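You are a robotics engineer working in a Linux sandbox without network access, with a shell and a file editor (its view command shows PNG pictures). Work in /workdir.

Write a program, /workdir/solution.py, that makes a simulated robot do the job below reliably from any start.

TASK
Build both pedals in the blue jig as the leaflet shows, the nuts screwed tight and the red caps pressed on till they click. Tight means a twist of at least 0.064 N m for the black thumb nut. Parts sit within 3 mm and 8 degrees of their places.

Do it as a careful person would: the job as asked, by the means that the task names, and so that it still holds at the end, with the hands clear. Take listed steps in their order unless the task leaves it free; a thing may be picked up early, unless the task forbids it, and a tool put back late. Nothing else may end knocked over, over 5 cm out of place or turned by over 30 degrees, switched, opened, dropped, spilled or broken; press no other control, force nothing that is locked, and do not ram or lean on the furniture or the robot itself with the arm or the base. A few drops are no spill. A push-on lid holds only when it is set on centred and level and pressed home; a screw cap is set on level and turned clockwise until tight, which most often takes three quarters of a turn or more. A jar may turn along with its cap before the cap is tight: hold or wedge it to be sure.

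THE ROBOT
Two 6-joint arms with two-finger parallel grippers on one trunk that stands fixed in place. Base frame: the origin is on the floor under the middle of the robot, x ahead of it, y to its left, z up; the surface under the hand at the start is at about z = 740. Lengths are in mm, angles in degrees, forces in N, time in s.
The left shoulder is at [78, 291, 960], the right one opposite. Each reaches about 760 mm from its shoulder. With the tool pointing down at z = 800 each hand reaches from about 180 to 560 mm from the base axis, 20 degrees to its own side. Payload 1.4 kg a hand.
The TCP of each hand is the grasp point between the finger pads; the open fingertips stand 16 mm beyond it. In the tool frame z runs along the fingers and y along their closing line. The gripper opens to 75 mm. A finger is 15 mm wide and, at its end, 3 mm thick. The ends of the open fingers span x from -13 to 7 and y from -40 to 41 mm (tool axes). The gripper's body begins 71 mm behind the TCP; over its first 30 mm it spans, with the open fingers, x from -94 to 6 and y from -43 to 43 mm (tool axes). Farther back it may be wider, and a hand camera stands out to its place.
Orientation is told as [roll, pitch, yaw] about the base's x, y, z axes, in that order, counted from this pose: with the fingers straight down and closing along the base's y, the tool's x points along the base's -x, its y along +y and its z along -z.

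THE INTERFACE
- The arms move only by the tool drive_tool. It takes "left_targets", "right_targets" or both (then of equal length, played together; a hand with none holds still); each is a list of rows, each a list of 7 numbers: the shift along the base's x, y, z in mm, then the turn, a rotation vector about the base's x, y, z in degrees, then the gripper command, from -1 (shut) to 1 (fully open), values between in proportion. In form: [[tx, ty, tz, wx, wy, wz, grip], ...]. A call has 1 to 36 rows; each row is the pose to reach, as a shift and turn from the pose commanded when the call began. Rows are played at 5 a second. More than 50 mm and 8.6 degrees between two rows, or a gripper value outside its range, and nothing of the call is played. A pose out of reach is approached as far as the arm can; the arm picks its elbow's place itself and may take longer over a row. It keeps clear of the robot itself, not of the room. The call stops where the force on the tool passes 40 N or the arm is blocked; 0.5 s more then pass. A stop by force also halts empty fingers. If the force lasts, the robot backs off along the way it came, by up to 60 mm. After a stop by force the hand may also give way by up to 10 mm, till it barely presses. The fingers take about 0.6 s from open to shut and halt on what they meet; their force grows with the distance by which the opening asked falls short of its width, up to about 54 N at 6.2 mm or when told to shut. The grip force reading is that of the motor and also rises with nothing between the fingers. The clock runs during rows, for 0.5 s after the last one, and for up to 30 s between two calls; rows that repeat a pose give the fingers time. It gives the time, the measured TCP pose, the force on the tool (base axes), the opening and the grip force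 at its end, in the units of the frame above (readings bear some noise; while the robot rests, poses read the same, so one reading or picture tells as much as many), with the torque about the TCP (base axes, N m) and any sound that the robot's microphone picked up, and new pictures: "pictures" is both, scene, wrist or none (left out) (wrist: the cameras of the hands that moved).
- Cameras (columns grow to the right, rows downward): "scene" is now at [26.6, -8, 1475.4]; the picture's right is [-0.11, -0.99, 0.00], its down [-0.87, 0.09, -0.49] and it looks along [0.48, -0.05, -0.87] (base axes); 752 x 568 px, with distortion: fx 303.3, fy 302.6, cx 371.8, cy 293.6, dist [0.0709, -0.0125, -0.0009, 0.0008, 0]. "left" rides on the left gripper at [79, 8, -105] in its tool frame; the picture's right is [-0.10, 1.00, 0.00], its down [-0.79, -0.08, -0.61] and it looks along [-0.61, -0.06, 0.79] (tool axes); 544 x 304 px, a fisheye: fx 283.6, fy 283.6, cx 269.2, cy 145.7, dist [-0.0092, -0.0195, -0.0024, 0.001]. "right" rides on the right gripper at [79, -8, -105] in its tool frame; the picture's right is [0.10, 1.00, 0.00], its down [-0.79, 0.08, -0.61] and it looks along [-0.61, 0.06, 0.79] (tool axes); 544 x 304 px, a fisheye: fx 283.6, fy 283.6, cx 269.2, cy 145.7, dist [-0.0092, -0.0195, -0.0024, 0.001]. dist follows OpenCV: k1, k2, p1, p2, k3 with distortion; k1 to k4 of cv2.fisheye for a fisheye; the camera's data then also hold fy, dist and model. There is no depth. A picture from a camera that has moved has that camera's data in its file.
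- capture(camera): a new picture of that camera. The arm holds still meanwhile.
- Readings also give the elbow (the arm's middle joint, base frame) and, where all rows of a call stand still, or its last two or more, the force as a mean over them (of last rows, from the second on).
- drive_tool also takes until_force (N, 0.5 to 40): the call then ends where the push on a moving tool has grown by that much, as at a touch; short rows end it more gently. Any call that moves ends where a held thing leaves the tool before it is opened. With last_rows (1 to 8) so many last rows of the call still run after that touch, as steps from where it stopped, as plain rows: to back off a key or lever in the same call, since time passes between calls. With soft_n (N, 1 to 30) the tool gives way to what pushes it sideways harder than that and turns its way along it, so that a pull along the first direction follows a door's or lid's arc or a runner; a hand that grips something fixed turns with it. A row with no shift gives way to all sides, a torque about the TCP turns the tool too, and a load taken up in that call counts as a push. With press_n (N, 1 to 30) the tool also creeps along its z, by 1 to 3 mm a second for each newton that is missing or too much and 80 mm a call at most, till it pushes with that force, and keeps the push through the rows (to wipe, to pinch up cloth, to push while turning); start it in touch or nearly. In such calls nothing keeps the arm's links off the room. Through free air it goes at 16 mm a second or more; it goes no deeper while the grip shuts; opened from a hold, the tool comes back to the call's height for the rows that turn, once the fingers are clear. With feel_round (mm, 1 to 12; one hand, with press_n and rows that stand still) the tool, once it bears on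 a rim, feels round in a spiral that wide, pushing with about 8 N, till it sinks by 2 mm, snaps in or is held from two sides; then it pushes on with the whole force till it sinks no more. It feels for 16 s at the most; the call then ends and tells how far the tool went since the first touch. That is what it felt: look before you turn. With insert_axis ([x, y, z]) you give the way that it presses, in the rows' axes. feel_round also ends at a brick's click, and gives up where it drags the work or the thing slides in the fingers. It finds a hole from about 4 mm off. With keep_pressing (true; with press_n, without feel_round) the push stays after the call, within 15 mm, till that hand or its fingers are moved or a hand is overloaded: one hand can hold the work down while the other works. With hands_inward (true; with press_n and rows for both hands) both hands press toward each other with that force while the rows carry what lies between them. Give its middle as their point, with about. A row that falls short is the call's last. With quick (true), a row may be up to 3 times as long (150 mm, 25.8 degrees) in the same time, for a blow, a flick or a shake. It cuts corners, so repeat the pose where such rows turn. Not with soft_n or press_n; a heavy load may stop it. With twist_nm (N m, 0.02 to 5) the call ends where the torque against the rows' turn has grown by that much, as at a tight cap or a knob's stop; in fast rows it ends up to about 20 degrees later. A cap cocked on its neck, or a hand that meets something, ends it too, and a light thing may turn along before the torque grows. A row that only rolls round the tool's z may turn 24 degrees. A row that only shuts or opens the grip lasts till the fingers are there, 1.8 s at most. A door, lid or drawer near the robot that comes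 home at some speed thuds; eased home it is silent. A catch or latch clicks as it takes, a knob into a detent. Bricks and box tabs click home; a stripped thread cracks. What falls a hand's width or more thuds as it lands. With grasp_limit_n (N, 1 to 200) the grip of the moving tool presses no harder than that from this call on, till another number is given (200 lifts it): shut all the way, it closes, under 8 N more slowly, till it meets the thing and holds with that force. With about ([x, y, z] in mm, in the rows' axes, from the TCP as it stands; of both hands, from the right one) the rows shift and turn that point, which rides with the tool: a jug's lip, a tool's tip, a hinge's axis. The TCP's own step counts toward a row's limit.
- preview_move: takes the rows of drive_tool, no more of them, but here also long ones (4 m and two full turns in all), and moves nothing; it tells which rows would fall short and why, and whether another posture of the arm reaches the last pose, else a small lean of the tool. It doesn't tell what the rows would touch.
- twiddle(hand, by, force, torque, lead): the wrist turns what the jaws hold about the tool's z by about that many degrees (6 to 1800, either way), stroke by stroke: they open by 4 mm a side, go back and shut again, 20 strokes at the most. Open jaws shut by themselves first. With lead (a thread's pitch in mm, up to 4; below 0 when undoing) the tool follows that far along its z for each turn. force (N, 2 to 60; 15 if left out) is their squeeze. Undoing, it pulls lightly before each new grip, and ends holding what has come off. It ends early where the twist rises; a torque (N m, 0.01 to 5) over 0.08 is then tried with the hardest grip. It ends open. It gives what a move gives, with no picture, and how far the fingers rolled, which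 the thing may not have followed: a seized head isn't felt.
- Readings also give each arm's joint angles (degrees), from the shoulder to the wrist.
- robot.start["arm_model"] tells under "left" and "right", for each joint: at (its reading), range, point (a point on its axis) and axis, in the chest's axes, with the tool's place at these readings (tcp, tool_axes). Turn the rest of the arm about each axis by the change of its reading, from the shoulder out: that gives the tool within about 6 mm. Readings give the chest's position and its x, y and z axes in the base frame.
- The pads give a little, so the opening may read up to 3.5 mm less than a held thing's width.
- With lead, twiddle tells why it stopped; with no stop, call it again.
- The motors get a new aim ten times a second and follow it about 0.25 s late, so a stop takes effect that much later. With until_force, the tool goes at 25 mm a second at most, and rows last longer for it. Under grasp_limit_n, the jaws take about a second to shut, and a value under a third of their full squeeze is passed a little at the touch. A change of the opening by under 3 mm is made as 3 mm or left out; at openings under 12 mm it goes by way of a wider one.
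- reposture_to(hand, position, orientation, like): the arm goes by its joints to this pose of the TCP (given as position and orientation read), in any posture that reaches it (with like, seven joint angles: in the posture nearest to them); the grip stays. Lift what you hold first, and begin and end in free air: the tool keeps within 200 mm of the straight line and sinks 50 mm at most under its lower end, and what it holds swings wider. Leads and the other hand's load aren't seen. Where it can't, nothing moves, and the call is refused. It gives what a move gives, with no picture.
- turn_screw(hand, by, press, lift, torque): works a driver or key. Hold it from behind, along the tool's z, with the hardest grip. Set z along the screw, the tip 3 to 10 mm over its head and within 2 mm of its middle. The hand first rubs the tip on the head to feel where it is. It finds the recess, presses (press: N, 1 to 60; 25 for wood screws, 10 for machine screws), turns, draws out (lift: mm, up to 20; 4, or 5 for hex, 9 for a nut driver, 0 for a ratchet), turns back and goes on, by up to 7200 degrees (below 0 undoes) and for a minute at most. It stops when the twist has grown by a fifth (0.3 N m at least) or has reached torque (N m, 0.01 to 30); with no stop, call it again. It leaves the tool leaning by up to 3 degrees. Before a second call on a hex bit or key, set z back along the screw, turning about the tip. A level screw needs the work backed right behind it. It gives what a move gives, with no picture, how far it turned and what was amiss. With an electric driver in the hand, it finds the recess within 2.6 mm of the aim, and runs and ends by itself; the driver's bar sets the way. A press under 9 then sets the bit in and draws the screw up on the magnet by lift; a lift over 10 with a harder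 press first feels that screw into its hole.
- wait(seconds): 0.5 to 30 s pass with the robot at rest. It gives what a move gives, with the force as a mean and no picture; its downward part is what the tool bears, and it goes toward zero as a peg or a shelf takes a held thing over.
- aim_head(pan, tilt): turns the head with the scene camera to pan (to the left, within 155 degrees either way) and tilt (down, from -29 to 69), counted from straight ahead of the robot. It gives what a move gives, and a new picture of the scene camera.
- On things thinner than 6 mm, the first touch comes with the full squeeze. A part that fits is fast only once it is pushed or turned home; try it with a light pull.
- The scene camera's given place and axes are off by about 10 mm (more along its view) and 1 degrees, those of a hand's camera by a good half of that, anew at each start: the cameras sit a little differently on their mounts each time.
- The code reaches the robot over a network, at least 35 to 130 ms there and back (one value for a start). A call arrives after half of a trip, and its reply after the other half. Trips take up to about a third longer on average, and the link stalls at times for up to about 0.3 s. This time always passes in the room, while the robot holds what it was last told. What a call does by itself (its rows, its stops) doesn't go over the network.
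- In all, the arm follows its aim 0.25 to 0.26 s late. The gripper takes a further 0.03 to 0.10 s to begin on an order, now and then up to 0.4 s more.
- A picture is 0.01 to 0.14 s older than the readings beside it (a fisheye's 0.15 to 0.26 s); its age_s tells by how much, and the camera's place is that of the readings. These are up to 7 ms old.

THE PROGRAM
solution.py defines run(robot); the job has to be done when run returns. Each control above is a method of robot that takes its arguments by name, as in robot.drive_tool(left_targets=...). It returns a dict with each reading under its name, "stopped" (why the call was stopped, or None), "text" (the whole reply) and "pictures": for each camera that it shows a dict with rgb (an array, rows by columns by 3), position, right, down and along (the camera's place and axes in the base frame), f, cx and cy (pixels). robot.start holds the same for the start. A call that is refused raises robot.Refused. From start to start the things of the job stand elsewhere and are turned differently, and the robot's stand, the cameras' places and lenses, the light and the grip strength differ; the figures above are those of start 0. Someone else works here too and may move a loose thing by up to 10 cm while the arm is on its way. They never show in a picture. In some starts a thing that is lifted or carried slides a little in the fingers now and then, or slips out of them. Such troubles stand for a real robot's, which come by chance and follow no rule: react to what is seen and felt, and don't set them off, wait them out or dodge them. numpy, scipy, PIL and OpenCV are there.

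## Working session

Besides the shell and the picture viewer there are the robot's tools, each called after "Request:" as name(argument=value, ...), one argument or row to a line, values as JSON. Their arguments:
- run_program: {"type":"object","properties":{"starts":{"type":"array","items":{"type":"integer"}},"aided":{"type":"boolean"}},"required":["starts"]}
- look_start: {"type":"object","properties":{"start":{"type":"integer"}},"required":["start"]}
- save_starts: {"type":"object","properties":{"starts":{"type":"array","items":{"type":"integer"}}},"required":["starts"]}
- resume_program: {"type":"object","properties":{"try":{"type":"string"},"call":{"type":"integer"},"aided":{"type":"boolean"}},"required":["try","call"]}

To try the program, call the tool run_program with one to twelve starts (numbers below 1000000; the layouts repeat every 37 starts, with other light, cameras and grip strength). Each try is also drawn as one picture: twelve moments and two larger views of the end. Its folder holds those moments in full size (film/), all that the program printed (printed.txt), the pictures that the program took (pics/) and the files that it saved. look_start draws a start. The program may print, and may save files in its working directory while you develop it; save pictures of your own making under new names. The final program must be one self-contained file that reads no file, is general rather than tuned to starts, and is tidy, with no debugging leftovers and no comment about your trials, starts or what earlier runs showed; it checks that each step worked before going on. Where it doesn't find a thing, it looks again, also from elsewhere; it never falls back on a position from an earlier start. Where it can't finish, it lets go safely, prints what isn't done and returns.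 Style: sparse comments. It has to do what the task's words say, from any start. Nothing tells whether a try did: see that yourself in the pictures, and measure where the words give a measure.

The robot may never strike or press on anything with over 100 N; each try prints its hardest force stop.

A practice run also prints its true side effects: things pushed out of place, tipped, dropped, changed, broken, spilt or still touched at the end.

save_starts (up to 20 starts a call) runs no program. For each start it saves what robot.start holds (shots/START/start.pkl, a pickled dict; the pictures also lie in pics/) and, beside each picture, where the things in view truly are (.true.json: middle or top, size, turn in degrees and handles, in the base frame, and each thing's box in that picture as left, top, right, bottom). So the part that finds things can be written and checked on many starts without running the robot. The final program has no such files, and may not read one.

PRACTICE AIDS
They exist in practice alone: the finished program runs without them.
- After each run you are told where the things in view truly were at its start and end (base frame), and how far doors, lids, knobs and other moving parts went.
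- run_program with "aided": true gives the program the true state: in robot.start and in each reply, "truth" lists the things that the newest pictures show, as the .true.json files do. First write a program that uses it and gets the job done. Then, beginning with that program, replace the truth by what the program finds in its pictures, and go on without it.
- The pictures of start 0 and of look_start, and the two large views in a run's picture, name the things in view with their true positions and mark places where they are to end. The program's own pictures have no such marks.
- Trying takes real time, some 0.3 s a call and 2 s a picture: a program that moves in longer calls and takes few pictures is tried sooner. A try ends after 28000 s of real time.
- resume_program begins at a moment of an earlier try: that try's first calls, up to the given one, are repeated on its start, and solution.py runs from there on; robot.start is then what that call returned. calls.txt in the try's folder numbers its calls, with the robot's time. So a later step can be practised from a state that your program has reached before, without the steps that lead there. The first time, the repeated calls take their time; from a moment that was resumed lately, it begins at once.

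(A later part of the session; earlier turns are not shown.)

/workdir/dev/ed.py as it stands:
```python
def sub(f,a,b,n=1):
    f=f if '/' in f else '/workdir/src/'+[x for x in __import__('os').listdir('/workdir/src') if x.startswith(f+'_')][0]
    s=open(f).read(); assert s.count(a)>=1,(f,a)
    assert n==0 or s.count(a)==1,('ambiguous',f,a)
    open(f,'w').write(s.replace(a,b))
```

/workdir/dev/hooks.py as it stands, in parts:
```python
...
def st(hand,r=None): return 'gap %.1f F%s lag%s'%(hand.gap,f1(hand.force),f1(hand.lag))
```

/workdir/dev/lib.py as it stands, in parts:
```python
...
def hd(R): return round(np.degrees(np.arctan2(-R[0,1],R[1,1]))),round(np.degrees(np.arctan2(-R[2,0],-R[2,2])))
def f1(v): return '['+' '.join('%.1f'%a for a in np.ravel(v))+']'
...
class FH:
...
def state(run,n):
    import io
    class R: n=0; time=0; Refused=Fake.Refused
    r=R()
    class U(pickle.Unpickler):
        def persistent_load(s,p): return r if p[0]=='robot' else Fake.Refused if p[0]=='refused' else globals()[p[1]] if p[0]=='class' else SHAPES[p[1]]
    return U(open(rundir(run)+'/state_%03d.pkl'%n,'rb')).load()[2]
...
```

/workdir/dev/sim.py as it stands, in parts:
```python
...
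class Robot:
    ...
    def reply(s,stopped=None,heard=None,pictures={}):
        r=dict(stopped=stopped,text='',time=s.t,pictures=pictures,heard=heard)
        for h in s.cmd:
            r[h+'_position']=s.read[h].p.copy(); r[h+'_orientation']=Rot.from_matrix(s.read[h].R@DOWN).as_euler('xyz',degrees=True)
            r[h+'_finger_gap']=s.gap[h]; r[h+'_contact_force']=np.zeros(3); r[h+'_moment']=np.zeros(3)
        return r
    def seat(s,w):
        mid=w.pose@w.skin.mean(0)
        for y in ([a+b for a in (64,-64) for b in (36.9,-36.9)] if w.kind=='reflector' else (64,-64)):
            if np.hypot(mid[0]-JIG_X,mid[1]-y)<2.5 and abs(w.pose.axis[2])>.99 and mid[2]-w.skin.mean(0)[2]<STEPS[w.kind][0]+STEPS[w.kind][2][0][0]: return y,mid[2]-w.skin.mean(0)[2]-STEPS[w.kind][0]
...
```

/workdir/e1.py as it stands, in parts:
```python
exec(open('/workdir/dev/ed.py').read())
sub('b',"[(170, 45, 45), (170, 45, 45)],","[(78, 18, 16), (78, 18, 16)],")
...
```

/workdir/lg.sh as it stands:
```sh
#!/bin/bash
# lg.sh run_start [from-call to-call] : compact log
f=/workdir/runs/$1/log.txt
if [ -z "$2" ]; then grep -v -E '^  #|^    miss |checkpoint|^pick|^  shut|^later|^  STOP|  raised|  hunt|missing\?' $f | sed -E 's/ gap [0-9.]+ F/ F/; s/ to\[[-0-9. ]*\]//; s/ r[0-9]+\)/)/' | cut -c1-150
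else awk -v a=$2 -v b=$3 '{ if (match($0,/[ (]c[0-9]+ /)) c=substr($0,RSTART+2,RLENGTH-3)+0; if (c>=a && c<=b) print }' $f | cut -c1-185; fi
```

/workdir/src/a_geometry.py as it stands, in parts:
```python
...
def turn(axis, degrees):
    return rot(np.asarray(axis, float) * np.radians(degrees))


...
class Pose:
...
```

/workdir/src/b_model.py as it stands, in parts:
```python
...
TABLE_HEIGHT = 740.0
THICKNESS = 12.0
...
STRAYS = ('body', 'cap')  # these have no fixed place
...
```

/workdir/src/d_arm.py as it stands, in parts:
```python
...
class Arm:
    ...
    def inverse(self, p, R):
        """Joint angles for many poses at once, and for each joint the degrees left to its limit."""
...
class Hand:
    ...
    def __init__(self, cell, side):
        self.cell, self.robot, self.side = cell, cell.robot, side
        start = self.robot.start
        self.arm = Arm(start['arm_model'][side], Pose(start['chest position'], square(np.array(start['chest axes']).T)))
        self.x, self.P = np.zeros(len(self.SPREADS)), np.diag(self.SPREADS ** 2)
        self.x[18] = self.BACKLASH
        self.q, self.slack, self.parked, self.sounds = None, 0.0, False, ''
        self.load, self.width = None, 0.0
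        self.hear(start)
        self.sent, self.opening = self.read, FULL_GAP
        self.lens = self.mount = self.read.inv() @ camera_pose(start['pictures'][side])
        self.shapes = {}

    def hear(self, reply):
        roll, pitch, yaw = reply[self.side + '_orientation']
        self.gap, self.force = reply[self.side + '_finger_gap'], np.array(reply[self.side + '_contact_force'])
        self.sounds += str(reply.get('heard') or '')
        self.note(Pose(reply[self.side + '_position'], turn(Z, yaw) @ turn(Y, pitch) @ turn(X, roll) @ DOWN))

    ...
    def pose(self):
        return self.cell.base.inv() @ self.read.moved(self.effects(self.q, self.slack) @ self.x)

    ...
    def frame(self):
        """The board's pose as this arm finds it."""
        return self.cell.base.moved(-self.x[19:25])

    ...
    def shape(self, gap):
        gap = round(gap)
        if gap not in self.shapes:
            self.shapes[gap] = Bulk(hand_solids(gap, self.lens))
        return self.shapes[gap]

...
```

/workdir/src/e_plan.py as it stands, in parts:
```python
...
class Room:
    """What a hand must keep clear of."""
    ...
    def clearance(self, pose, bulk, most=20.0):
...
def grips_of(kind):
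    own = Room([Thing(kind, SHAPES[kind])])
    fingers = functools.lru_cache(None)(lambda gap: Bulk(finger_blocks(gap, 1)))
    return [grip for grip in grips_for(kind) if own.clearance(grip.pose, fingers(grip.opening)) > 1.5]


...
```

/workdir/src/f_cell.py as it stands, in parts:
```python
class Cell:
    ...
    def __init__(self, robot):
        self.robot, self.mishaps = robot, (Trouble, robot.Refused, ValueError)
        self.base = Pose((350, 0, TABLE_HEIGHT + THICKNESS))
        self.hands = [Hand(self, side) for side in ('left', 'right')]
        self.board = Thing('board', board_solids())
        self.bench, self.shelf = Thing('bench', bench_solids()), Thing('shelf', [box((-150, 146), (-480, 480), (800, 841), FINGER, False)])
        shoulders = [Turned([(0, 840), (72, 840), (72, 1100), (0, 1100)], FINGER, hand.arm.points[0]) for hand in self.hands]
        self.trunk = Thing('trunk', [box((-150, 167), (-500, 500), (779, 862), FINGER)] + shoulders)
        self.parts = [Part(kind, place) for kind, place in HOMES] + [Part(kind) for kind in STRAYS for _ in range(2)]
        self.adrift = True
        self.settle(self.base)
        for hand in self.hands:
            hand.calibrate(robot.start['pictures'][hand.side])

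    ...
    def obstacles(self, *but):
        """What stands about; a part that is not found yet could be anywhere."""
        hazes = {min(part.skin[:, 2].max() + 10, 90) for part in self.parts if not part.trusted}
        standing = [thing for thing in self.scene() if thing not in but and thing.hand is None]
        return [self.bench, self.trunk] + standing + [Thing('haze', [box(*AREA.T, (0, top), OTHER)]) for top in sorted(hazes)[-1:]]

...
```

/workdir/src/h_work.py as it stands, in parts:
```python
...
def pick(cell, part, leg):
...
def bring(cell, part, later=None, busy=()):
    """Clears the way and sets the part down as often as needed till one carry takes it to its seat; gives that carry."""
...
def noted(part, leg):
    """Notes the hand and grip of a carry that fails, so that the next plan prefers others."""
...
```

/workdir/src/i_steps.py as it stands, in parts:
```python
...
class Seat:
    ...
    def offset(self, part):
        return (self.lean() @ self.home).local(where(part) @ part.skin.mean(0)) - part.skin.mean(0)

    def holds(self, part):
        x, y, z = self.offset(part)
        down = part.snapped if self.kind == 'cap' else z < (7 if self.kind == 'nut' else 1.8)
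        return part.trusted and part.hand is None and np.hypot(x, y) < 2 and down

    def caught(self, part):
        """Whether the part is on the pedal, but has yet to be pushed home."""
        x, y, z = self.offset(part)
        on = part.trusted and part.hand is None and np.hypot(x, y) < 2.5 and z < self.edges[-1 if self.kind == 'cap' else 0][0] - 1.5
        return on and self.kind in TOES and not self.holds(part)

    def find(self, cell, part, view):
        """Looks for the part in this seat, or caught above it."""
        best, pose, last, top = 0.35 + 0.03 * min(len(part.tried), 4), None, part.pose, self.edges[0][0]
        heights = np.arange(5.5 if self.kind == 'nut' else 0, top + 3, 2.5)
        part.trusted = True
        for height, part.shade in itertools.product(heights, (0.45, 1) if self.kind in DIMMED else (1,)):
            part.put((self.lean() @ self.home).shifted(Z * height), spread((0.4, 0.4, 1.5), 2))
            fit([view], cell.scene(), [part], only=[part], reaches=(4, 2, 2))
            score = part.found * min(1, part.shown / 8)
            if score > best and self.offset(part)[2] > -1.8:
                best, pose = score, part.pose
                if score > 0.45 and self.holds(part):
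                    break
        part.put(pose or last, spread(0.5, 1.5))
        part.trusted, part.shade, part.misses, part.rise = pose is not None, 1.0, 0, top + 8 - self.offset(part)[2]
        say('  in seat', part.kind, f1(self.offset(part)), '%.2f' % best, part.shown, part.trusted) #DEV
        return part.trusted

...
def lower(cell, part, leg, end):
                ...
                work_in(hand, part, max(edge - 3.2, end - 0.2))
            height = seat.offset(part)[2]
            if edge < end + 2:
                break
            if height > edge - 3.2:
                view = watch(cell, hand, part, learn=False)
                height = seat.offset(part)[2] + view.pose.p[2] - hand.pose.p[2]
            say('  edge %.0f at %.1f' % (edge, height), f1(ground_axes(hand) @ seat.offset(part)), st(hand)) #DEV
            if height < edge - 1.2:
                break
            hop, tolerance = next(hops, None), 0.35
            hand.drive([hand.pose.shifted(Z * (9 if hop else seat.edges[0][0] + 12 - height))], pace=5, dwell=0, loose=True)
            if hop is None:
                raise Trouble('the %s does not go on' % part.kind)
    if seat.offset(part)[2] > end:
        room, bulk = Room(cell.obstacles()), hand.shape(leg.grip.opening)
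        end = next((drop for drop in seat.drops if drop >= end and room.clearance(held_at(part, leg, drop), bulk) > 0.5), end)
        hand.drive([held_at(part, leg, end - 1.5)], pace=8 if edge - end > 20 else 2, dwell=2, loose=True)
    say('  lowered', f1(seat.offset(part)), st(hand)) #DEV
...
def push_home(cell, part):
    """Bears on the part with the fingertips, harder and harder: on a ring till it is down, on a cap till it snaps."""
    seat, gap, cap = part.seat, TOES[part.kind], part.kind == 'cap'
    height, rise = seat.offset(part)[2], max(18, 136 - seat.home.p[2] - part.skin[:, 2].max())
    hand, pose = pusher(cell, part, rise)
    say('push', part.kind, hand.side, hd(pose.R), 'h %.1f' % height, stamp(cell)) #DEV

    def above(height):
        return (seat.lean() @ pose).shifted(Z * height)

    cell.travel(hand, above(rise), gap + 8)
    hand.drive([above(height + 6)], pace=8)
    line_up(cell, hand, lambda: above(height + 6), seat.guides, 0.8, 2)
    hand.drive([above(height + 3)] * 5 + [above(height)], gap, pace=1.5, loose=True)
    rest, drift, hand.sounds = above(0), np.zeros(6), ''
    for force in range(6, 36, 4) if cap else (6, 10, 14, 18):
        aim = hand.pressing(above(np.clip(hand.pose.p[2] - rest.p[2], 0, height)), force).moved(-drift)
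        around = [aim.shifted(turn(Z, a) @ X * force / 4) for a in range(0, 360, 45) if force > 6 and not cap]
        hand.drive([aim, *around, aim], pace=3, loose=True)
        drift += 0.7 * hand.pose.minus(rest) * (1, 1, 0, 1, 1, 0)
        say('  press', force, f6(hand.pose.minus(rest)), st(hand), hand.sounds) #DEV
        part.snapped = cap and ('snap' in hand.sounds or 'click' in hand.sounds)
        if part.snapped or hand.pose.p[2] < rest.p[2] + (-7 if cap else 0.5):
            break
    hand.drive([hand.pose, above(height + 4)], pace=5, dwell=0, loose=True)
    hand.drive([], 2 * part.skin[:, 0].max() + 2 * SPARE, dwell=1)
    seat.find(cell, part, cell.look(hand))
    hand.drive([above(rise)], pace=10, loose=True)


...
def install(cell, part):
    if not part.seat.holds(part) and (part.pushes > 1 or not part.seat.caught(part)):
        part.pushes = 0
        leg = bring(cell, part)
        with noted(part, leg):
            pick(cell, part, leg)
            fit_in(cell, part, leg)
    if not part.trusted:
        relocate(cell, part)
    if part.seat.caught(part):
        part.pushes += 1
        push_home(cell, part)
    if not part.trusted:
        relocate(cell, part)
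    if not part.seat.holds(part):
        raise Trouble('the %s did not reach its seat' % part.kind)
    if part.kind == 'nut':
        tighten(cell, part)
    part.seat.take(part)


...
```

```bash
cd /workdir; ./lg.sh 025_start40 290 312 | cut -c1-150 | tail -22; grep -h -A1 '^  edge 22' runs/02[15]*/log.txt | grep -v '^--' | cut -c1-70 | paste - - | head -20; ./lg.sh 025_start39 | grep -n -A22 'push cap' | head -60
```

```text
  #99 c290 l 905 0.88 e[-0.6 0.1 -0.3][0.0 -0.0 -0.0] | small bearing 38 0.31 d[-0.1 -0.1 -0.0][0.2 -0.2 -0.2]
  #100 c293 l 976 0.85 e[1.0 1.3 -0.6][-0.0 -0.1 -0.1] | small bearing 41 0.21 d[-0.0 -0.1 -0.0][-0.1 -0.3 0.1] | body 408 0.73 d[0.2 -0.4 0.1][0.1 -0
    miss -0.3 4.6 1.0 [-0.0 -0.0 -0.0] gap 16.3 F[-0.7 0.8 0.9] lag[0.4 2.6 1.6]
  #101 c295 l 984 0.84 e[0.2 0.2 -0.1][-0.1 0.0 -0.1] | small bearing 40 0.22 d[0.0 -0.0 0.0][0.0 -0.1 -0.0] | body 397 0.73 d[0.0 0.0 -0.0][-0.1 -0.1
    miss 1.4 1.0 0.2 [-0.0 -0.1 -0.2] gap 16.3 F[-3.8 3.1 -0.1] lag[1.5 0.3 0.2]
  #102 c297 l 1007 0.83 e[0.2 0.2 -0.5][-0.0 0.0 -0.0] | small bearing 39 0.15 d[0.0 0.0 0.0][0.1 0.3 -0.1] | body 410 0.71 d[-0.0 -0.0 0.0][0.0 -0.0 
    miss -0.1 0.6 -1.9 [0.0 0.5 -0.2] gap 16.3 F[2.1 -0.3 -0.1] lag[0.1 0.4 -1.5]
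  #103 c299 l 997 0.84 e[-0.0 0.4 -0.1][-0.0 0.0 0.1] | small bearing 39 0.15 d[0.0 0.1 0.0][0.1 0.1 -0.1] | body 408 0.71 d[0.0 0.0 0.0][-0.0 0.1 -0.
    miss 0.4 0.1 -2.0 [-0.0 0.4 0.1] gap 16.3 F[2.6 -1.4 0.5] lag[0.5 -0.4 -1.9]
  #104 c301 l 975 0.50 e[-1.5 0.4 -0.2][-0.5 0.1 0.4] | small bearing 41 0.23 d[-0.1 0.1 -0.1][0.1 0.1 -0.2]
  edge 22 at 20.4 [6.6 0.7] gap 16.3 F[4.2 -2.3 5.6] lag[5.7 -3.1 4.1]
  lowered [7.1 -2.6 19.8] gap 16.3 F[1.7 -1.3 7.4] lag[6.7 -3.1 7.7]
  #105 c304 l 972 0.84 e[0.3 -0.4 0.7][-0.1 -0.1 -0.1]
    missing? small bearing [149.5 63.7 102.1] 28 0.00 1
  in seat small bearing [0.0 0.0 0.0] 0.35 54 False
  #106 c307 l 632 0.90 e[-0.6 -0.3 0.1][-0.0 0.1 0.1]
  in seat small bearing [0.0 0.0 0.0] 0.35 31 False
  #107 c309 l 958 0.90 e[-0.0 0.0 -0.2][0.2 -0.1 -0.3]
  in seat small bearing [0.0 0.0 0.0] 0.35 24 False
  #108 c312 r 630 0.86 e[-1.7 0.9 -0.6][0.1 0.1 0.1]
  in seat small bearing [0.0 0.0 0.0] 0.35 24 False
  edge 22 at 16.0 [0.2 0.5] gap 16.0 F[-0.4 -0.3 0.6] lag[-0.4 1.1 -0.	  lowered [-0.2 0.6 11.4] gap 16.0 F[-0.6 -0.2 0.9] lag[-0.4 0.7 0.7]
  edge 22 at 17.9 [0.9 -0.2] gap 16.3 F[-0.8 0.2 1.2] lag[0.7 -0.4 1.6	  work in 0 9.6 gap 16.3 F[3.9 -1.8 3.0] lag[0.3 -0.6 2.0]
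  edge 22 at 13.4 [0.3 0.0] gap 16.0 F[5.2 1.1 0.5] lag[0.1 1.0 -2.5]	  lowered [0.1 0.5 9.6] gap 16.0 F[2.6 0.6 0.2] lag[0.1 0.8 -1.9]
  edge 22 at 20.3 [3.3 -0.2] gap 16.0 F[-0.8 0.4 2.1] lag[3.0 -0.6 3.9	  work in 0 11.0 gap 16.0 F[-1.8 1.7 1.5] lag[1.6 0.2 3.2]
  edge 22 at 16.9 [0.6 0.2] gap 16.0 F[-0.6 0.4 0.3] lag[0.5 0.3 0.9]	  lowered [0.7 0.3 11.1] gap 16.0 F[-0.6 -0.4 0.5] lag[0.7 0.2 0.6]
  edge 22 at 16.3 [-0.1 0.1] gap 16.0 F[0.5 1.1 0.0] lag[0.1 -0.3 0.1]	  lowered [0.6 0.3 11.7] gap 16.0 F[-0.4 1.0 0.9] lag[0.8 -0.3 1.0]
  edge 22 at 15.8 [1.1 -0.1] gap 16.0 F[0.6 -0.3 0.6] lag[0.8 -0.6 -0.	  lowered [-0.1 -0.0 12.1] gap 16.0 F[0.7 0.5 0.8] lag[-0.1 0.1 0.5]
  edge 22 at 16.6 [-0.9 -0.0] gap 16.0 F[1.2 -0.9 0.4] lag[-0.8 0.6 0.	  lowered [-0.5 0.2 12.7] gap 16.0 F[-0.6 0.5 0.4] lag[-0.7 0.1 1.0]
  edge 22 at 16.9 [1.6 0.2] gap 16.1 F[1.5 -0.2 0.9] lag[1.0 0.9 0.6]	  work in 0 10.3 gap 16.1 F[-3.3 -0.6 0.0] lag[0.1 0.5 1.9]
  edge 22 at 20.4 [6.6 0.7] gap 16.3 F[4.2 -2.3 5.6] lag[5.7 -3.1 4.1]	  lowered [7.1 -2.6 19.8] gap 16.3 F[1.7 -1.3 7.4] lag[6.7 -3.1 7.7]
  edge 22 at 16.9 [-0.2 -0.2] gap 15.8 F[-0.8 -0.5 1.6] lag[-0.2 -0.1 	  work in 0 11.2 gap 15.8 F[-3.1 -1.3 9.9] lag[1.0 -1.2 3.7]
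  edge 22 at 16.1 [-0.4 -0.1] gap 15.8 F[0.5 0.3 1.3] lag[-0.3 -0.3 -0	  lowered [-0.1 -0.4 10.8] gap 15.8 F[0.3 1.5 0.5] lag[0.2 -0.8 0.1]
  edge 22 at 15.5 [-0.0 -0.1] gap 16.0 F[2.2 0.3 0.8] lag[-0.1 0.1 -0.	  lowered [0.7 0.3 10.7] gap 16.0 F[1.8 1.1 0.8] lag[0.8 -0.2 0.1]
  edge 22 at 15.3 [0.4 -0.3] gap 16.0 F[3.6 1.8 0.9] lag[0.2 0.0 -1.0]	  lowered [0.5 0.1 10.4] gap 16.0 F[2.6 2.1 -0.1] lag[0.5 -0.0 -0.3]
  edge 22 at 17.7 [0.6 -0.5] gap 16.1 F[-2.2 -1.7 0.0] lag[0.1 0.7 1.6	  work in 0 12.1 gap 16.1 F[-0.4 0.4 1.5] lag[3.7 0.7 3.6]
  edge 22 at 17.6 [0.4 0.1] gap 16.1 F[1.7 0.1 0.3] lag[0.5 -0.0 1.5]	  lowered [0.3 0.0 11.7] gap 16.1 F[2.1 -1.0 0.7] lag[0.0 -0.8 0.2]
  edge 22 at 15.4 [0.4 -0.6] gap 16.2 F[2.3 0.9 0.6] lag[0.3 0.6 -0.7]	  lowered [1.7 0.1 13.2] gap 16.2 F[0.0 0.4 0.7] lag[1.3 0.9 1.6]
  edge 22 at 18.0 [0.1 -0.3] gap 16.2 F[-3.6 2.3 -0.1] lag[-0.3 -0.5 1	  work in 0 9.3 gap 16.2 F[3.7 -2.3 1.0] lag[0.5 0.1 1.0]
  edge 22 at 17.0 [0.4 -1.5] gap 15.9 F[-0.2 -0.8 1.5] lag[0.7 -0.7 0.	  lowered [0.9 -0.5 12.9] gap 15.9 F[0.4 -0.1 0.8] lag[0.5 -0.0 1.3]
171:push cap left (-15,30) h -0.3 (c722 t1535)
172-  press 6 [3.8 -0.3 1.0][-0.3 -1.0 0.2] F[1.6 -1.2 5.4] lag[8.4 -2.2 8.8] 
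173-  press 10 [3.2 0.2 -0.0][-0.2 -1.0 0.3] F[3.1 -0.3 9.5] lag[13.5 -3.5 12.7] 
174-  press 14 [3.4 0.0 -1.4][-0.1 -0.8 0.3] F[0.8 0.3 12.4] lag[18.9 -4.9 16.4] 
175-  TEXT c730 heard: snap
176-  press 18 [1.8 -0.3 -3.0][0.2 -0.0 0.2] F[-3.5 0.3 12.7] lag[22.9 -6.3 19.8] snap
177-  in seat cap [1.1 -0.2 -0.6] 0.98 50 True
178-route cap l(0,40)(-30,40) g[0.0 15.0] d3 2.9  (c734 t1552)
179-  edge 23 at 19.4 [-0.5 0.3] F[-0.1 0.0 0.1] lag[-0.3 0.6 2.4]
180-  edge 7 at 4.4 [1.2 0.4] F[0.7 -0.7 2.0] lag[1.7 0.4 2.7]
181-  lowered [1.4 -0.1 4.1] F[-3.4 1.9 2.2] lag[1.3 -0.0 2.6]
182-  in seat cap [0.9 -0.6 -0.6] 0.63 82 True
183:push cap left (-30,40) h -0.6 (c755 t1583)
184-  TEXT c759 heard: snap
185-  press 6 [3.2 -1.7 1.1][-0.4 -0.9 0.2] F[-3.3 1.8 3.1] lag[8.8 -4.1 11.7] 
186-  press 10 [2.3 -1.2 -0.1][-0.5 -1.0 0.2] F[-3.4 2.0 6.3] lag[13.6 -6.8 17.2] 
187-  press 14 [4.1 -2.1 -1.0][-0.5 -1.0 -0.1] F[2.5 -0.7 10.6] lag[20.4 -10.7 22.9] 
188-  press 18 [4.0 -2.1 -2.6][-0.4 -0.8 -0.1] F[0.9 -0.7 12.7] lag[26.2 -15.0 28.0] 
189-  press 22 [3.9 -2.1 -3.9][-0.5 -1.1 -0.1] F[0.8 -0.9 15.4] lag[32.5 -18.4 33.3] 
190-  press 26 [3.7 -2.2 -5.0][-0.4 -0.7 -0.2] F[-2.1 1.4 17.6] lag[38.3 -22.3 38.9] 
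191-  press 30 [2.8 -1.6 -8.1][-0.2 -0.4 -0.1] F[0.3 0.1 20.9] lag[43.1 -25.8 42.4] 
192-  in seat cap [0.5 -0.6 0.3] 0.72 92 True
193-TROUBLE the cap did not reach its seat (c770 t1609)
194:push cap left (-30,40) h 0.3 (c770 t1609)
195-  press 6 [2.7 -0.8 0.8][-0.2 -0.7 0.1] F[-3.8 1.6 3.4] lag[7.8 -4.1 10.4] 
196-  press 10 [3.4 -1.6 -0.3][-0.4 -0.9 -0.1] F[-1.0 0.5 9.5] lag[14.1 -7.0 15.9] 
197-  press 14 [2.9 -1.5 -1.2][-0.5 -0.9 -0.1] F[1.4 -1.4 10.8] lag[19.2 -10.5 22.0] 
198-  press 18 [2.9 -1.2 -2.5][-0.3 -0.6 -0.0] F[-3.6 2.0 13.0] lag[24.1 -14.3 27.3] 
199-  press 22 [3.8 -1.9 -4.3][-0.6 -1.0 -0.0] F[0.3 0.4 15.8] lag[30.7 -17.7 32.2] 
200-  press 26 [6.5 -3.5 -5.2][-0.6 -1.2 -0.1] F[-2.7 1.2 15.8] lag[39.2 -23.2 38.0] 
201-  press 30 [4.7 -2.7 -9.0][-0.4 -0.6 -0.2] F[-0.8 0.4 16.9] lag[45.4 -26.8 40.8] 
202-  in seat cap [0.6 -0.5 1.0] 0.76 94 True
203-TROUBLE the cap did not reach its seat (c785 t1633)
204-route cap l(-30,38)(-30,40) g[0.0 15.0] d3 3.4  (c785 t1633)
205-  edge 23 at 17.6 [0.0 -0.1] F[5.4 -3.3 0.3] lag[0.4 0.9 0.5]
206-  edge 7 at 15.5 [12.5 -0.8] F[3.5 -2.8 5.7] lag[11.1 -6.3 13.1]
207-    SLID [4.1 0.5 -4.4][-0.1 15.2 1.6] 0.56
208-  edge 7 at 14.7 [6.3 -0.0] F[-1.8 0.8 5.3] lag[5.3 -3.3 13.1]
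209-  edge 7 at 12.2 [6.7 0.3] F[-1.2 0.2 4.6] lag[5.0 -3.2 10.6]
210-  edge 7 at -2.9 [-5.4 -0.0] F[-2.7 2.1 -1.1] lag[-4.1 2.1 -4.8]
211-  lowered [-4.7 2.7 -2.9] F[-2.7 2.1 -1.1] lag[-4.1 2.1 -4.8]
212-  in seat cap [-0.0 -0.0 -0.0] 0.38 103 False
213-  in seat cap [-0.0 -0.0 -0.0] 0.38 46 False
214-  in seat cap [-0.0 -0.0 -0.0] 0.38 47 False
215-  in seat cap [-0.0 -0.0 -0.0] 0.38 45 False
216-  inspect cap [149.4 -67.2 30.0] -> [174.6 -82.1 24.4] [-0.1 0.2 1.0] merit 0.67 (0.32 0.75 0.05) lead 0.01
```

```bash
cd /workdir; export OMP_NUM_THREADS=1; grep -h 'heard' runs/0[12]*/log.txt | sed -E 's/.*heard: //' | sort | uniq -c; python3 - <<'E'
exec(open('/workdir/dev/ed.py').read())
sub('d',"self.q, self.slack, self.parked, self.sounds = None, 0.0, False, ''","self.q, self.slack, self.parked = None, 0.0, False")
sub('d',"self.sounds += str(reply.get('heard') or '')","self.cell.clicked |= any(sound in str(reply.get('heard')) for sound in ('snap', 'click'))")
sub('f',"        self.base = Pose((350, 0, TABLE_HEIGHT + THICKNESS))\n","        self.base, self.clicked = Pose((350, 0, TABLE_HEIGHT + THICKNESS)), False\n")
sub('i',"rest, drift, hand.sounds = above(0), np.zeros(6), ''","rest, drift = above(0), np.zeros(6)")
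sub('i',"st(hand), hand.sounds) #DEV","st(hand), cell.clicked) #DEV")
sub('i',"""        part.snapped = cap and ('snap' in hand.sounds or 'click' in hand.sounds)
        if part.snapped or hand.pose.p[2] < rest.p[2] + (-7 if cap else 0.5):
""","""        if cap and cell.clicked or hand.pose.p[2] < rest.p[2] + (-4 - force / 3 if cap else 0.5):
""")
sub('i',"        part.trusted = True\n        for height","        part.trusted, part.snapped = True, cell.clicked\n        for height")
sub('i',"""    if not part.seat.holds(part) and (part.pushes > 1 or not part.seat.caught(part)):
        part.pushes = 0
        leg = bring(cell, part)
        with noted(part, leg):
            pick(cell, part, leg)
""","""    jammed = part.pushes > 1 and part.seat.offset(part)[2] > 1.8
    if not part.seat.holds(part) and (jammed or not part.seat.caught(part)):
        leg = bring(cell, part)
        with noted(part, leg):
            pick(cell, part, leg)
            part.pushes, cell.clicked = 0, False
""")
sub('i',"""            if height < edge - 1.2:
                break
""","""            if height < edge - (1.2 if part.kind == 'nut' else 2.2) - max(0, np.hypot(*seat.offset(part)[:2]) - 1.5) / 2:
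                break
""")
E
./lg.sh 025_start48 | tail -22; ls runs/025_start48/state*; cat dev/sim.py | head -120
```

```text
     19 snap
      1 snap M[0.09 0.15 -0.03] gf 21.9
     17 thud
route large bearing l(45,25)(-30,25) g[0.0 3.5] d12 1.4  (c152 t365)
  edge 96 at 89.7 [-0.9 -0.5] F[1.9 -0.3 0.7] lag[-1.0 0.1 -0.3]
  lowered [0.0 0.3 11.5] F[0.0 0.5 1.7] lag[-0.1 0.0 0.9]
  in seat large bearing [0.1 -0.1 -0.1] 0.55 75 True
route body  inf  (c168 t396)
TROUBLE there is no way to carry the body (c168 t396)
  inspect body [278.0 20.3 -2.0] -> [241.1 23.0 0.5] [1.0 -0.1 -0.0] merit 0.62 (0.57 0.60 0.16) lead 0.31
route body  inf  (c173 t418)
TROUBLE there is no way to carry the body (c173 t418)
  inspect body [278.6 20.2 -2.0] -> [241.1 23.0 0.5] [1.0 -0.1 -0.0] merit 0.61 (0.55 0.62 0.16) lead 0.33
route body  inf  (c178 t438)
TROUBLE there is no way to carry the body (c178 t438)
  inspect body [278.6 20.3 -2.0] -> [240.9 23.0 0.5] [1.0 -0.1 -0.0] merit 0.60 (0.56 0.60 0.16) lead 0.28
route body  inf  (c183 t456)
TROUBLE there is no way to carry the body (c183 t456)
  inspect body [278.5 20.3 -2.0] -> [241.0 22.9 0.6] [1.0 -0.1 -0.0] merit 0.63 (0.58 0.62 0.16) lead 0.34
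route body  inf  (c188 t473)
TROUBLE there is no way to carry the body (c188 t473)
  inspect body [278.5 20.2 -2.0] -> [241.0 22.9 0.5] [1.0 -0.1 -0.0] merit 0.61 (0.57 0.60 0.16) lead 0.33
route body  inf  (c193 t495)
TROUBLE there is no way to carry the body (c193 t495)
END ['bush', 'bush', 'small bearing', 'small bearing', 'nut', 'nut', 'reflector', 'reflector', 'reflector', 'reflector', 'body', 'body', 'cap', 'cap']
runs/025_start48/state_047.pkl
runs/025_start48/state_079.pkl
runs/025_start48/state_098.pkl
runs/025_start48/state_117.pkl
runs/025_start48/state_135.pkl
runs/025_start48/state_152.pkl
runs/025_start48/state_168.pkl
# offline harness: python3 dev/sim.py stub|render start [faults]
import sys,os,pickle,json,time,glob,shutil
mode,N=sys.argv[1],int(sys.argv[2]); FAULT=sys.argv[3] if len(sys.argv)>3 else ''
d='/workdir/off/%s_%d%s'%(mode,N,FAULT); shutil.rmtree(d,ignore_errors=True); os.makedirs(d); os.chdir(d)
for _f in sorted(glob.glob('/workdir/src/[a-y]_*.py'))+['/workdir/dev/hooks.py',os.environ.get('MAIN','/workdir/src/z_run.py')]: exec(compile(open(_f).read(),_f,'exec'))
STATE=None
from scipy.spatial.transform import Rotation as Rot
rng=np.random.default_rng(N)
def truths(n): return [t for c in ('scene','left','right') for t in json.load(open(f'/workdir/shots/{n%37}/pics/000_{c}.true.json'))['things']]
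O=np.mean(np.unique([t['centre'] for t in truths(N) if t['name']=='large pedal bearing'],axis=0),0); O[2]=752
BASE=Pose(O)
def world():
    W=[Thing(k,SHAPES[k],Pose(p)) for k,p in HOMES]
    for c,t in {tuple(t['centre']):t for t in truths(N) if t['name']=='pedal body'}.items():
        p=np.array(c)-O; yaw,tilt=t['yaw'],t['tilt']; flip=180*rng.integers(2)
        R=turn(Z,yaw+90+flip)@turn(Y,tilt if tilt>20 else 0)
        if N%37==15 and p[1]>0: R=turn(Z,yaw+flip+90)@turn(X,90); p=np.array((216,143,31.))
        W.append(Thing('body',SHAPES['body'],Pose(p-R@(0,0,40),R)))
    caps=pickle.load(open('/workdir/dev/caps.pkl','rb')).get(N%37,[])[:2]; caps=[c for c in caps if c[0][0]<310]
    for kind,count in (('body',2-sum(w.kind=='body' for w in W)),('cap',2)):
      for k in range(count):
        if kind=='cap' and k<len(caps):
            p,ax=caps[k]; R=swing(Z,ax*rng.choice((1,-1))) if abs(ax[2])<.5 else np.eye(3)
            p=np.r_[p[:2],floor_at(p)+(13 if abs(ax[2])<.5 else 13.5)]; W.append(Thing('cap',SHAPES['cap'],Pose(p-R@(0,0,13.5),R)))
        else:
            W.append(Thing(kind,SHAPES[kind])); scatter(W[-1],W)
    return W
def scatter(w,W,near=None,rest=None):
    sh=Silhouette(w.kind,[],[]); pts=np.vstack([o.pose@o.skin for o in W if o is not w]+[BOARD.skin[BOARD.skin[:,2]>1]])
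    for _ in range(5000):
        p=rng.uniform((-70,-340),(200,340)) if near is None else near[:2]+rng.uniform(-70,70,2)
        pose=sh.resting(p,turn(Z,rng.uniform(0,360))@(np.eye(3) if rest is None else rest),floor_at(p)); s=pose@w.skin
        if len({floor_at(q) for q in s})==1 and floor_at(p)<5 and within(s).all() and min(so.distance(pose.local(pts[np.linalg.norm(pts-pose.p,axis=1)<200])).min(initial=99) for so in w.solids)>(8 if w.kind in STRAYS else 2): w.pose=pose; return
    raise SystemExit('no scatter')
BOARD=Thing('board',board_solids()); W=world()
for w in W: w.holder=None; w.fine=np.vstack([s.skin(1.0) for s in w.solids]); w.at=None
WORST={}
class Robot:
    class Refused(Exception): pass
    def __init__(s):
        s.start=pickle.load(open(f'/workdir/shots/{N%37}/start.pkl','rb')); s.t=0; s.cmd={}; s.read={}; s.gap={}; s.mount={}; s.arm={}; s.held={}; s.bulk={}; s.picks=0; s.room=None
        chest=Pose(s.start['chest position'],square(np.array(s.start['chest axes']).T))
        for h in ('left','right'):
            r,p,y=s.start[h+'_orientation']; s.cmd[h]=s.read[h]=Pose(s.start[h+'_position'],turn(Z,y)@turn(Y,p)@turn(X,r)@DOWN); s.gap[h]=75.; s.held[h]=None
            s.mount[h]=s.cmd[h].inv()@camera_pose(s.start['pictures'][h]); s.arm[h]=Arm(s.start['arm_model'][h],chest)
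    def true(s,h): return BASE.inv()@s.read[h]
    def reply(s,stopped=None,heard=None,pictures={}):
        r=dict(stopped=stopped,text='',time=s.t,pictures=pictures,heard=heard)
        for h in s.cmd:
            r[h+'_position']=s.read[h].p.copy(); r[h+'_orientation']=Rot.from_matrix(s.read[h].R@DOWN).as_euler('xyz',degrees=True)
            r[h+'_finger_gap']=s.gap[h]; r[h+'_contact_force']=np.zeros(3); r[h+'_moment']=np.zeros(3)
        return r
    def seat(s,w):
        mid=w.pose@w.skin.mean(0)
        for y in ([a+b for a in (64,-64) for b in (36.9,-36.9)] if w.kind=='reflector' else (64,-64)):
            if np.hypot(mid[0]-JIG_X,mid[1]-y)<2.5 and abs(w.pose.axis[2])>.99 and mid[2]-w.skin.mean(0)[2]<STEPS[w.kind][0]+STEPS[w.kind][2][0][0]: return y,mid[2]-w.skin.mean(0)[2]-STEPS[w.kind][0]
    def let_go(s,h):
        w=s.held[h]; s.held[h]=None; s.room=None; seat=s.seat(w)
        if seat:
            if w.at is None: w.at={'nut':5.8,'cap':3.5,'small bearing':5.5,'seal':8*(N%2),'bush':6.8*(N%2)}.get(w.kind,0)
            w.pose=Pose((JIG_X,seat[0],STEPS[w.kind][0]+w.at))
        else:
            rest=max(RESTS[w.kind]+((INVERTED,) if w.kind in RINGS else ()),key=lambda R:max(abs(R[2]@w.pose.R[2]) if abs(R[2,2])<.5 else R[2]@w.pose.R[2],-1))
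            up=w.pose.R[2]; want=rest[2]*(np.sign(rest[2]@up) if abs(rest[2,2])<.5 else 1)
            if w.kind not in SYMMETRY and abs(up[2])<.7: want=unit(up*(1,1,0))
            mid=w.pose@w.skin.mean(0); w.pose=w.pose.turned(swing(w.pose.R@want,Z),mid); drop=(w.pose@w.skin)[:,2].min()-floor_at(mid); w.pose=w.pose.shifted(-Z*drop)
            say('    WORLD let go',w.kind,f1(w.pose.p),'drop %.1f'%drop)
    def drive_tool(s,left_targets=None,right_targets=None,**o):
        h='left' if left_targets else 'right'; rows=left_targets or right_targets; origin=s.cmd[h]; last=np.zeros(6); stopped=heard=None
        if not 1<=len(rows)<=36: raise s.Refused('rows')
        for row in rows:
            x=np.r_[row[:3],np.radians(row[3:6])]; step=Pose().moved(x).minus(Pose().moved(last)); last=x
            if np.linalg.norm(step[:3])>50 or np.degrees(np.linalg.norm(step[3:]))>8.6 or not np.isfinite(row).all(): raise s.Refused('step too long %s'%f6(step))
        for row in rows:
            s.t+=.2; before=s.true(h); s.cmd[h]=s.read[h]=origin.moved(np.r_[row[:3],np.radians(row[3:6])]); ask=(row[6]+1)*37.5
            room=s.arm[h].inverse(s.cmd[h].p[None],s.cmd[h].R[None])[1]
            if room.min()<0: say('    WORLD out of reach',h,f1(room))
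            w=s.held[h]
            if w is not None and ask>s.gap[h]+1: s.let_go(h); w=None
            if w is None:
                s.gap[h]=ask
                if ask<1:
                    def wide(c):
                        q=s.true(h).local(c.pose@c.fine); q=q[(np.abs(q[:,0])<6.3)&(q[:,2]<14)&(q[:,2]>-13)&(np.abs(q[:,1])<s.was+2)]
                        return -np.ptp(q[:,1]) if len(q) else 0
                    for c in sorted(W,key=wide):
                        q=s.true(h).local(c.pose@c.fine); q=q[(np.abs(q[:,0])<6.3)&(q[:,2]<14)&(q[:,2]>-13)&(np.abs(q[:,1])<s.was+2)]
                        if len(q):
                            w=s.held[h]=c; s.gap[h]=np.ptp(q[:,1])-.7; c.rel=(s.true(h).inv()@c.pose).shifted(-Y*(q[:,1].max()+q[:,1].min())/2*(c.at is None)); s.room=None; s.carried=0
                            if c.at is None: s.picks+=1
                            break
                else: s.was=ask/2
            if w is None and s.gap[h]<15:
                toe=min((s.true(h)@(x,0,14) for x in (6.3,-5.7)),key=lambda p:p[2])
                for c in W:
                    if c.at is not None and c.kind in TOES and np.hypot(*(toe-c.pose.p)[:2])<12:
                        deep=c.pose.p[2]+c.skin[:,2].max()-toe[2]
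                        if c.at and deep>9: c.pose=c.pose.shifted(-Z*c.at); deep-=c.at; c.at=0; heard='snap' if c.kind=='cap' else None
                        if deep>0: s.read[h]=s.read[h].shifted(Z*deep); toe=toe+Z*deep
            if w is not None:
                w.pose=s.true(h)@w.rel; seat=s.seat(w); s.carried+=1
                if seat:
                    floor=w.at if w.at is not None else {'nut':5.8,'cap':3.5}.get(w.kind,0)
                    if w.kind=='nut' and seat[1]<floor+.5:
                        floor=w.at=floor+wrap(s.true(h).yaw-before.yaw)/360*0+(-wrap((before@Pose(R=DOWN)).yaw-(s.true(h)@Pose(R=DOWN)).yaw)/360)
                        if floor<0: floor=w.at=0; stopped='stopped: the torque grew by the amount asked'
                    pass
                    if seat[1]<floor: s.read[h]=s.read[h].shifted(Z*(floor-seat[1])); w.pose=s.true(h)@w.rel
                elif w.at is None:
                    low=(w.pose@w.skin)[:,2].min()-floor_at(w.pose@w.skin.mean(0))
                    if low<0 and s.carried>8: s.read[h]=s.read[h].shifted(-Z*low); w.pose=s.true(h)@w.rel
                    if s.carried==12 and 'slide' in FAULT and s.picks%3==0: w.rel=w.rel.turned(turn(Y,rng.uniform(-8,8)),Z*7).shifted(Z*rng.uniform(0,3)); say('    WORLD slide')
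                    if s.carried==16 and 'drop' in FAULT and s.picks%5==1:
                        s.held[h]=None; s.gap[h]=0; s.room=None; scatter(w,W,w.pose.p,RESTS[w.kind][-1] if w.kind not in RINGS else None); say('    WORLD drop',w.kind,f1(w.pose.p),f1(w.pose.axis)); w=None
            if mode=='stub':
                s.room=s.room or Room([BOARD]+[c for c in W if c not in s.held.values()])
                g=round(s.gap[h]); s.bulk[h,g]=s.bulk.get((h,g)) or Bulk(hand_solids(g,s.mount[h]))
                gap=s.room.clearance(s.true(h),s.bulk[h,g],5)
                if gap<0: say('    WORLD collision %.1f'%gap,h,f1(s.true(h).p))
                if w is not None and not s.seat(w) and s.carried>14:
```

```bash
cd /workdir; export OMP_NUM_THREADS=1; ./lg.sh 025_start48 0 50 | grep -E 'later|route|inspect|base|TROUBLE'; cat > t31.py <<'E'
exec(open('dev/lib.py').read())
import collections
c=state('025_start48',168)
for p in c.parts:
    if p.kind in STRAYS: print(p.kind,f1(p.pose.p),f1(p.pose.axis),f1(p.pose.R[:,1]))
part=[p for p in c.parts if p.kind=='body' and p.pose.p[0]>200][0]
G=grips_of('body')
room=Room(c.obstacles(part))
rows=[]
for hand in c.hands:
  for g in G:
    for a in (0,180):
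        tool=part.pose@Pose(R=turn(Z,a))@g.pose
        if not(tool.R[2,2]<-.55 and abs(tool.R[2,1])<.6): continue
        q,rm=hand.arm.inverse((hand.frame@tool.p)[None],(hand.frame.R@tool.R)[None])
        q,rm2=hand.arm.inverse((hand.frame@(tool.p+Z*36))[None],(hand.frame.R@tool.R)[None])
        rm=np.minimum(rm,rm2)[0]
        if rm.min()>-25: rows.append((rm.min(),rm.argmin(),hand.side,f1(g.point),hd(tool.R),'%.1f'%room.clearance(tool,hand.shape(g.opening)),g.cost))
rows.sort(key=lambda r:-r[0])
print(len(rows))
for r in rows[:12]: print(r)
print('clear:')
for r in [r for r in rows if float(r[5])>-.5][:12]: print(r)
E
python3 t31.py
```

```text
base [374.3 19.1 752.0] -0.0
  inspect body [33.0 -338.0 -2.0] -> [20.0 -330.6 -11.5] [-0.0 -0.0 1.0] merit 0.62 (0.56 0.71 0.19) lead 0.54
  inspect body [267.0 18.0 -2.0] -> [240.8 23.4 0.7] [1.0 -0.1 -0.0] merit 0.57 (0.54 0.59 0.16) lead 0.27
  inspect cap [331.0 294.0 -2.0] -> [373.8 295.7 5.0] [-1.0 0.0 -0.3] merit 0.18 (0.06 0.51 0.07) lead 0.31
  inspect cap [360.2 296.0 1.0] -> [366.7 294.7 5.3] [-0.9 -0.1 -0.3] merit 0.17 (0.10 0.51 0.06) lead 0.01
  inspect cap [353.4 293.4 0.7] -> [367.4 294.8 5.1] [-1.0 -0.1 -0.2] merit 0.29 (0.11 0.51 0.06) lead 0.14
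  inspect cap [299.0 220.0 -2.0] -> [327.5 246.2 3.4] [-0.0 -1.0 -0.2] merit 0.10 (0.01 0.47 0.10) lead 0.11
  inspect cap [327.4 232.3 1.0] -> [323.1 222.0 3.8] [-1.0 -0.0 -0.2] merit 0.36 (0.10 0.59 0.04) lead 0.16
  inspect cap [309.1 221.7 1.5] -> [305.1 218.8 -1.5] [-0.0 1.0 -0.0] merit 0.31 (0.16 0.67 0.05) lead 0.09
  inspect cap [229.0 226.0 -2.0] -> [233.6 226.9 -12.3] [0.0 0.0 1.0] merit 1.22 (0.94 0.75 0.08) lead 0.36
  inspect cap [321.0 290.0 -2.0] -> [338.8 261.8 -0.8] [-0.9 -0.4 -0.0] merit 0.02 (0.04 0.57 0.14) lead 0.05
  inspect cap [-87.0 -134.0 -2.0] -> [-84.0 -135.2 -12.0] [-0.0 0.0 1.0] merit 1.39 (0.91 0.91 0.03) lead 0.76
later body [20.0 -330.6 -11.5] 2.0 (c47 t128 r155)
later body [240.8 23.4 0.7] inf (c47 t128 r160)
route body  inf to wait (c47 t128 r164)
TROUBLE there is no way to carry the body (c47 t128 r174)
body [20.0 -330.6 -11.5] [-0.0 -0.0 1.0] [-1.0 0.0 -0.0]
body [240.5 23.1 0.9] [1.0 -0.1 -0.0] [0.1 1.0 -0.0]
cap [233.6 226.9 -12.3] [0.0 0.0 1.0] [0.0 1.0 0.0]
cap [-84.0 -135.2 -12.0] [0.0 0.0 1.0] [0.0 1.0 0.0]
568
(np.float64(29.050950781759333), np.int64(2), 'left', '[0.0 36.6 46.0]', (-4, 50), '-9.7', 2.5)
(np.float64(28.779597079376188), np.int64(2), 'left', '[0.0 0.0 36.0]', (-4, 50), '-11.6', 2.3)
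(np.float64(27.41355807270387), np.int64(2), 'left', '[0.0 0.0 36.0]', (-4, 50), '-11.6', 0.3)
(np.float64(23.32881287326819), np.int64(2), 'left', '[0.0 0.0 46.0]', (-4, 45), '-9.6', 3.05)
(np.float64(23.101428044963882), np.int64(2), 'left', '[0.0 0.0 46.0]', (-4, 50), '-7.6', 2.3)
(np.float64(21.531247800463724), np.int64(2), 'left', '[0.0 0.0 46.0]', (-4, 50), '-9.8', 0.3)
(np.float64(17.371666613220967), np.int64(2), 'left', '[0.0 36.6 46.0]', (-4, 45), '-11.5', 2.5)
(np.float64(17.325834626224747), np.int64(2), 'left', '[0.0 0.0 36.0]', (-4, 40), '-3.6', 3.05)
(np.float64(16.904503978699964), np.int64(2), 'left', '[0.0 0.0 36.0]', (-4, 45), '-6.3', 2.3)
(np.float64(15.256945001113923), np.int64(2), 'left', '[0.0 0.0 36.0]', (-4, 45), '-8.5', 0.3)
(np.float64(8.933499119568893), np.int64(2), 'left', '[0.0 0.0 46.0]', (-4, 40), '-7.0', 3.05)
(np.float64(8.723403119734318), np.int64(2), 'left', '[0.0 0.0 46.0]', (-4, 45), '-6.5', 2.3)
clear:
(np.float64(-16.0), np.int64(2), 'left', '[0.0 0.0 24.0]', (-4, 0), '-0.2', 3.05)
(np.float64(-16.0), np.int64(2), 'left', '[0.0 0.0 24.0]', (-4, 5), '0.6', 1.05)
(np.float64(-16.0), np.int64(2), 'left', '[0.0 0.0 24.0]', (-4, 5), '-0.0', 3.05)
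(np.float64(-16.0), np.int64(2), 'left', '[0.0 0.0 24.0]', (-4, -5), '0.4', 0.3)
(np.float64(-16.0), np.int64(2), 'left', '[0.0 0.0 24.0]', (-4, -5), '3.8', 2.3)
(np.float64(-16.0), np.int64(2), 'left', '[0.0 0.0 24.0]', (-4, 0), '5.9', 0.3)
(np.float64(-16.0), np.int64(2), 'left', '[0.0 0.0 24.0]', (-4, 0), '9.4', 2.3)
(np.float64(-16.0), np.int64(2), 'left', '[0.0 0.0 24.0]', (-4, 5), '5.5', 0.3)
(np.float64(-16.0), np.int64(2), 'left', '[0.0 0.0 24.0]', (-4, 5), '7.0', 2.3)
(np.float64(-16.0), np.int64(2), 'left', '[0.0 0.0 24.0]', (-4, 10), '5.0', 0.3)
(np.float64(-16.0), np.int64(2), 'left', '[0.0 0.0 24.0]', (-4, 10), '7.8', 2.3)
(np.float64(-16.0), np.int64(2), 'left', '[0.0 0.0 24.0]', (-4, 15), '4.6', 0.3)
```

Request:
look_start(
  start=48,
)

```text
time: 0.0
left_position: [354.7, 258.9, 973.7]
left_orientation: [0.1, -0.1, -0.1]
left_contact_force: [0.2, -0.8, 0.0]
left_moment: [0.03, -0.02, 0.02]
left_finger_gap: 74.9
left_grip_force: 0.0
left_joint angles: [7.0, 15.1, 0.0, 88.8, 76.0, 90.1, 6.9]
left_elbow: [148.0, 288.7, 1214.9]
right_position: [321.2, -93.8, 974.0]
right_orientation: [-0.1, -0.2, 0.2]
right_contact_force: [0.5, -0.6, 0.1]
right_moment: [0.01, 0.0, 0.02]
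right_finger_gap: 74.9
right_grip_force: 0.0
right_joint angles: [34.1, 21.3, 0.0, 80.6, 78.0, 90.2, 33.9]
right_elbow: [155.8, -234.9, 1206.1]
chest position: [0.1, -0.1, 959.9]
chest axes: [[1.0, 0.0004, 0.0], [-0.0004, 1.0, 0.0], [0.0, 0.0, 1.0]]
head pan, tilt: [-5.4, 60.4]
pictures: runs/026_start48/pics/000_scene.png, runs/026_start48/pics/000_right.png, runs/026_start48/pics/000_left.png
```

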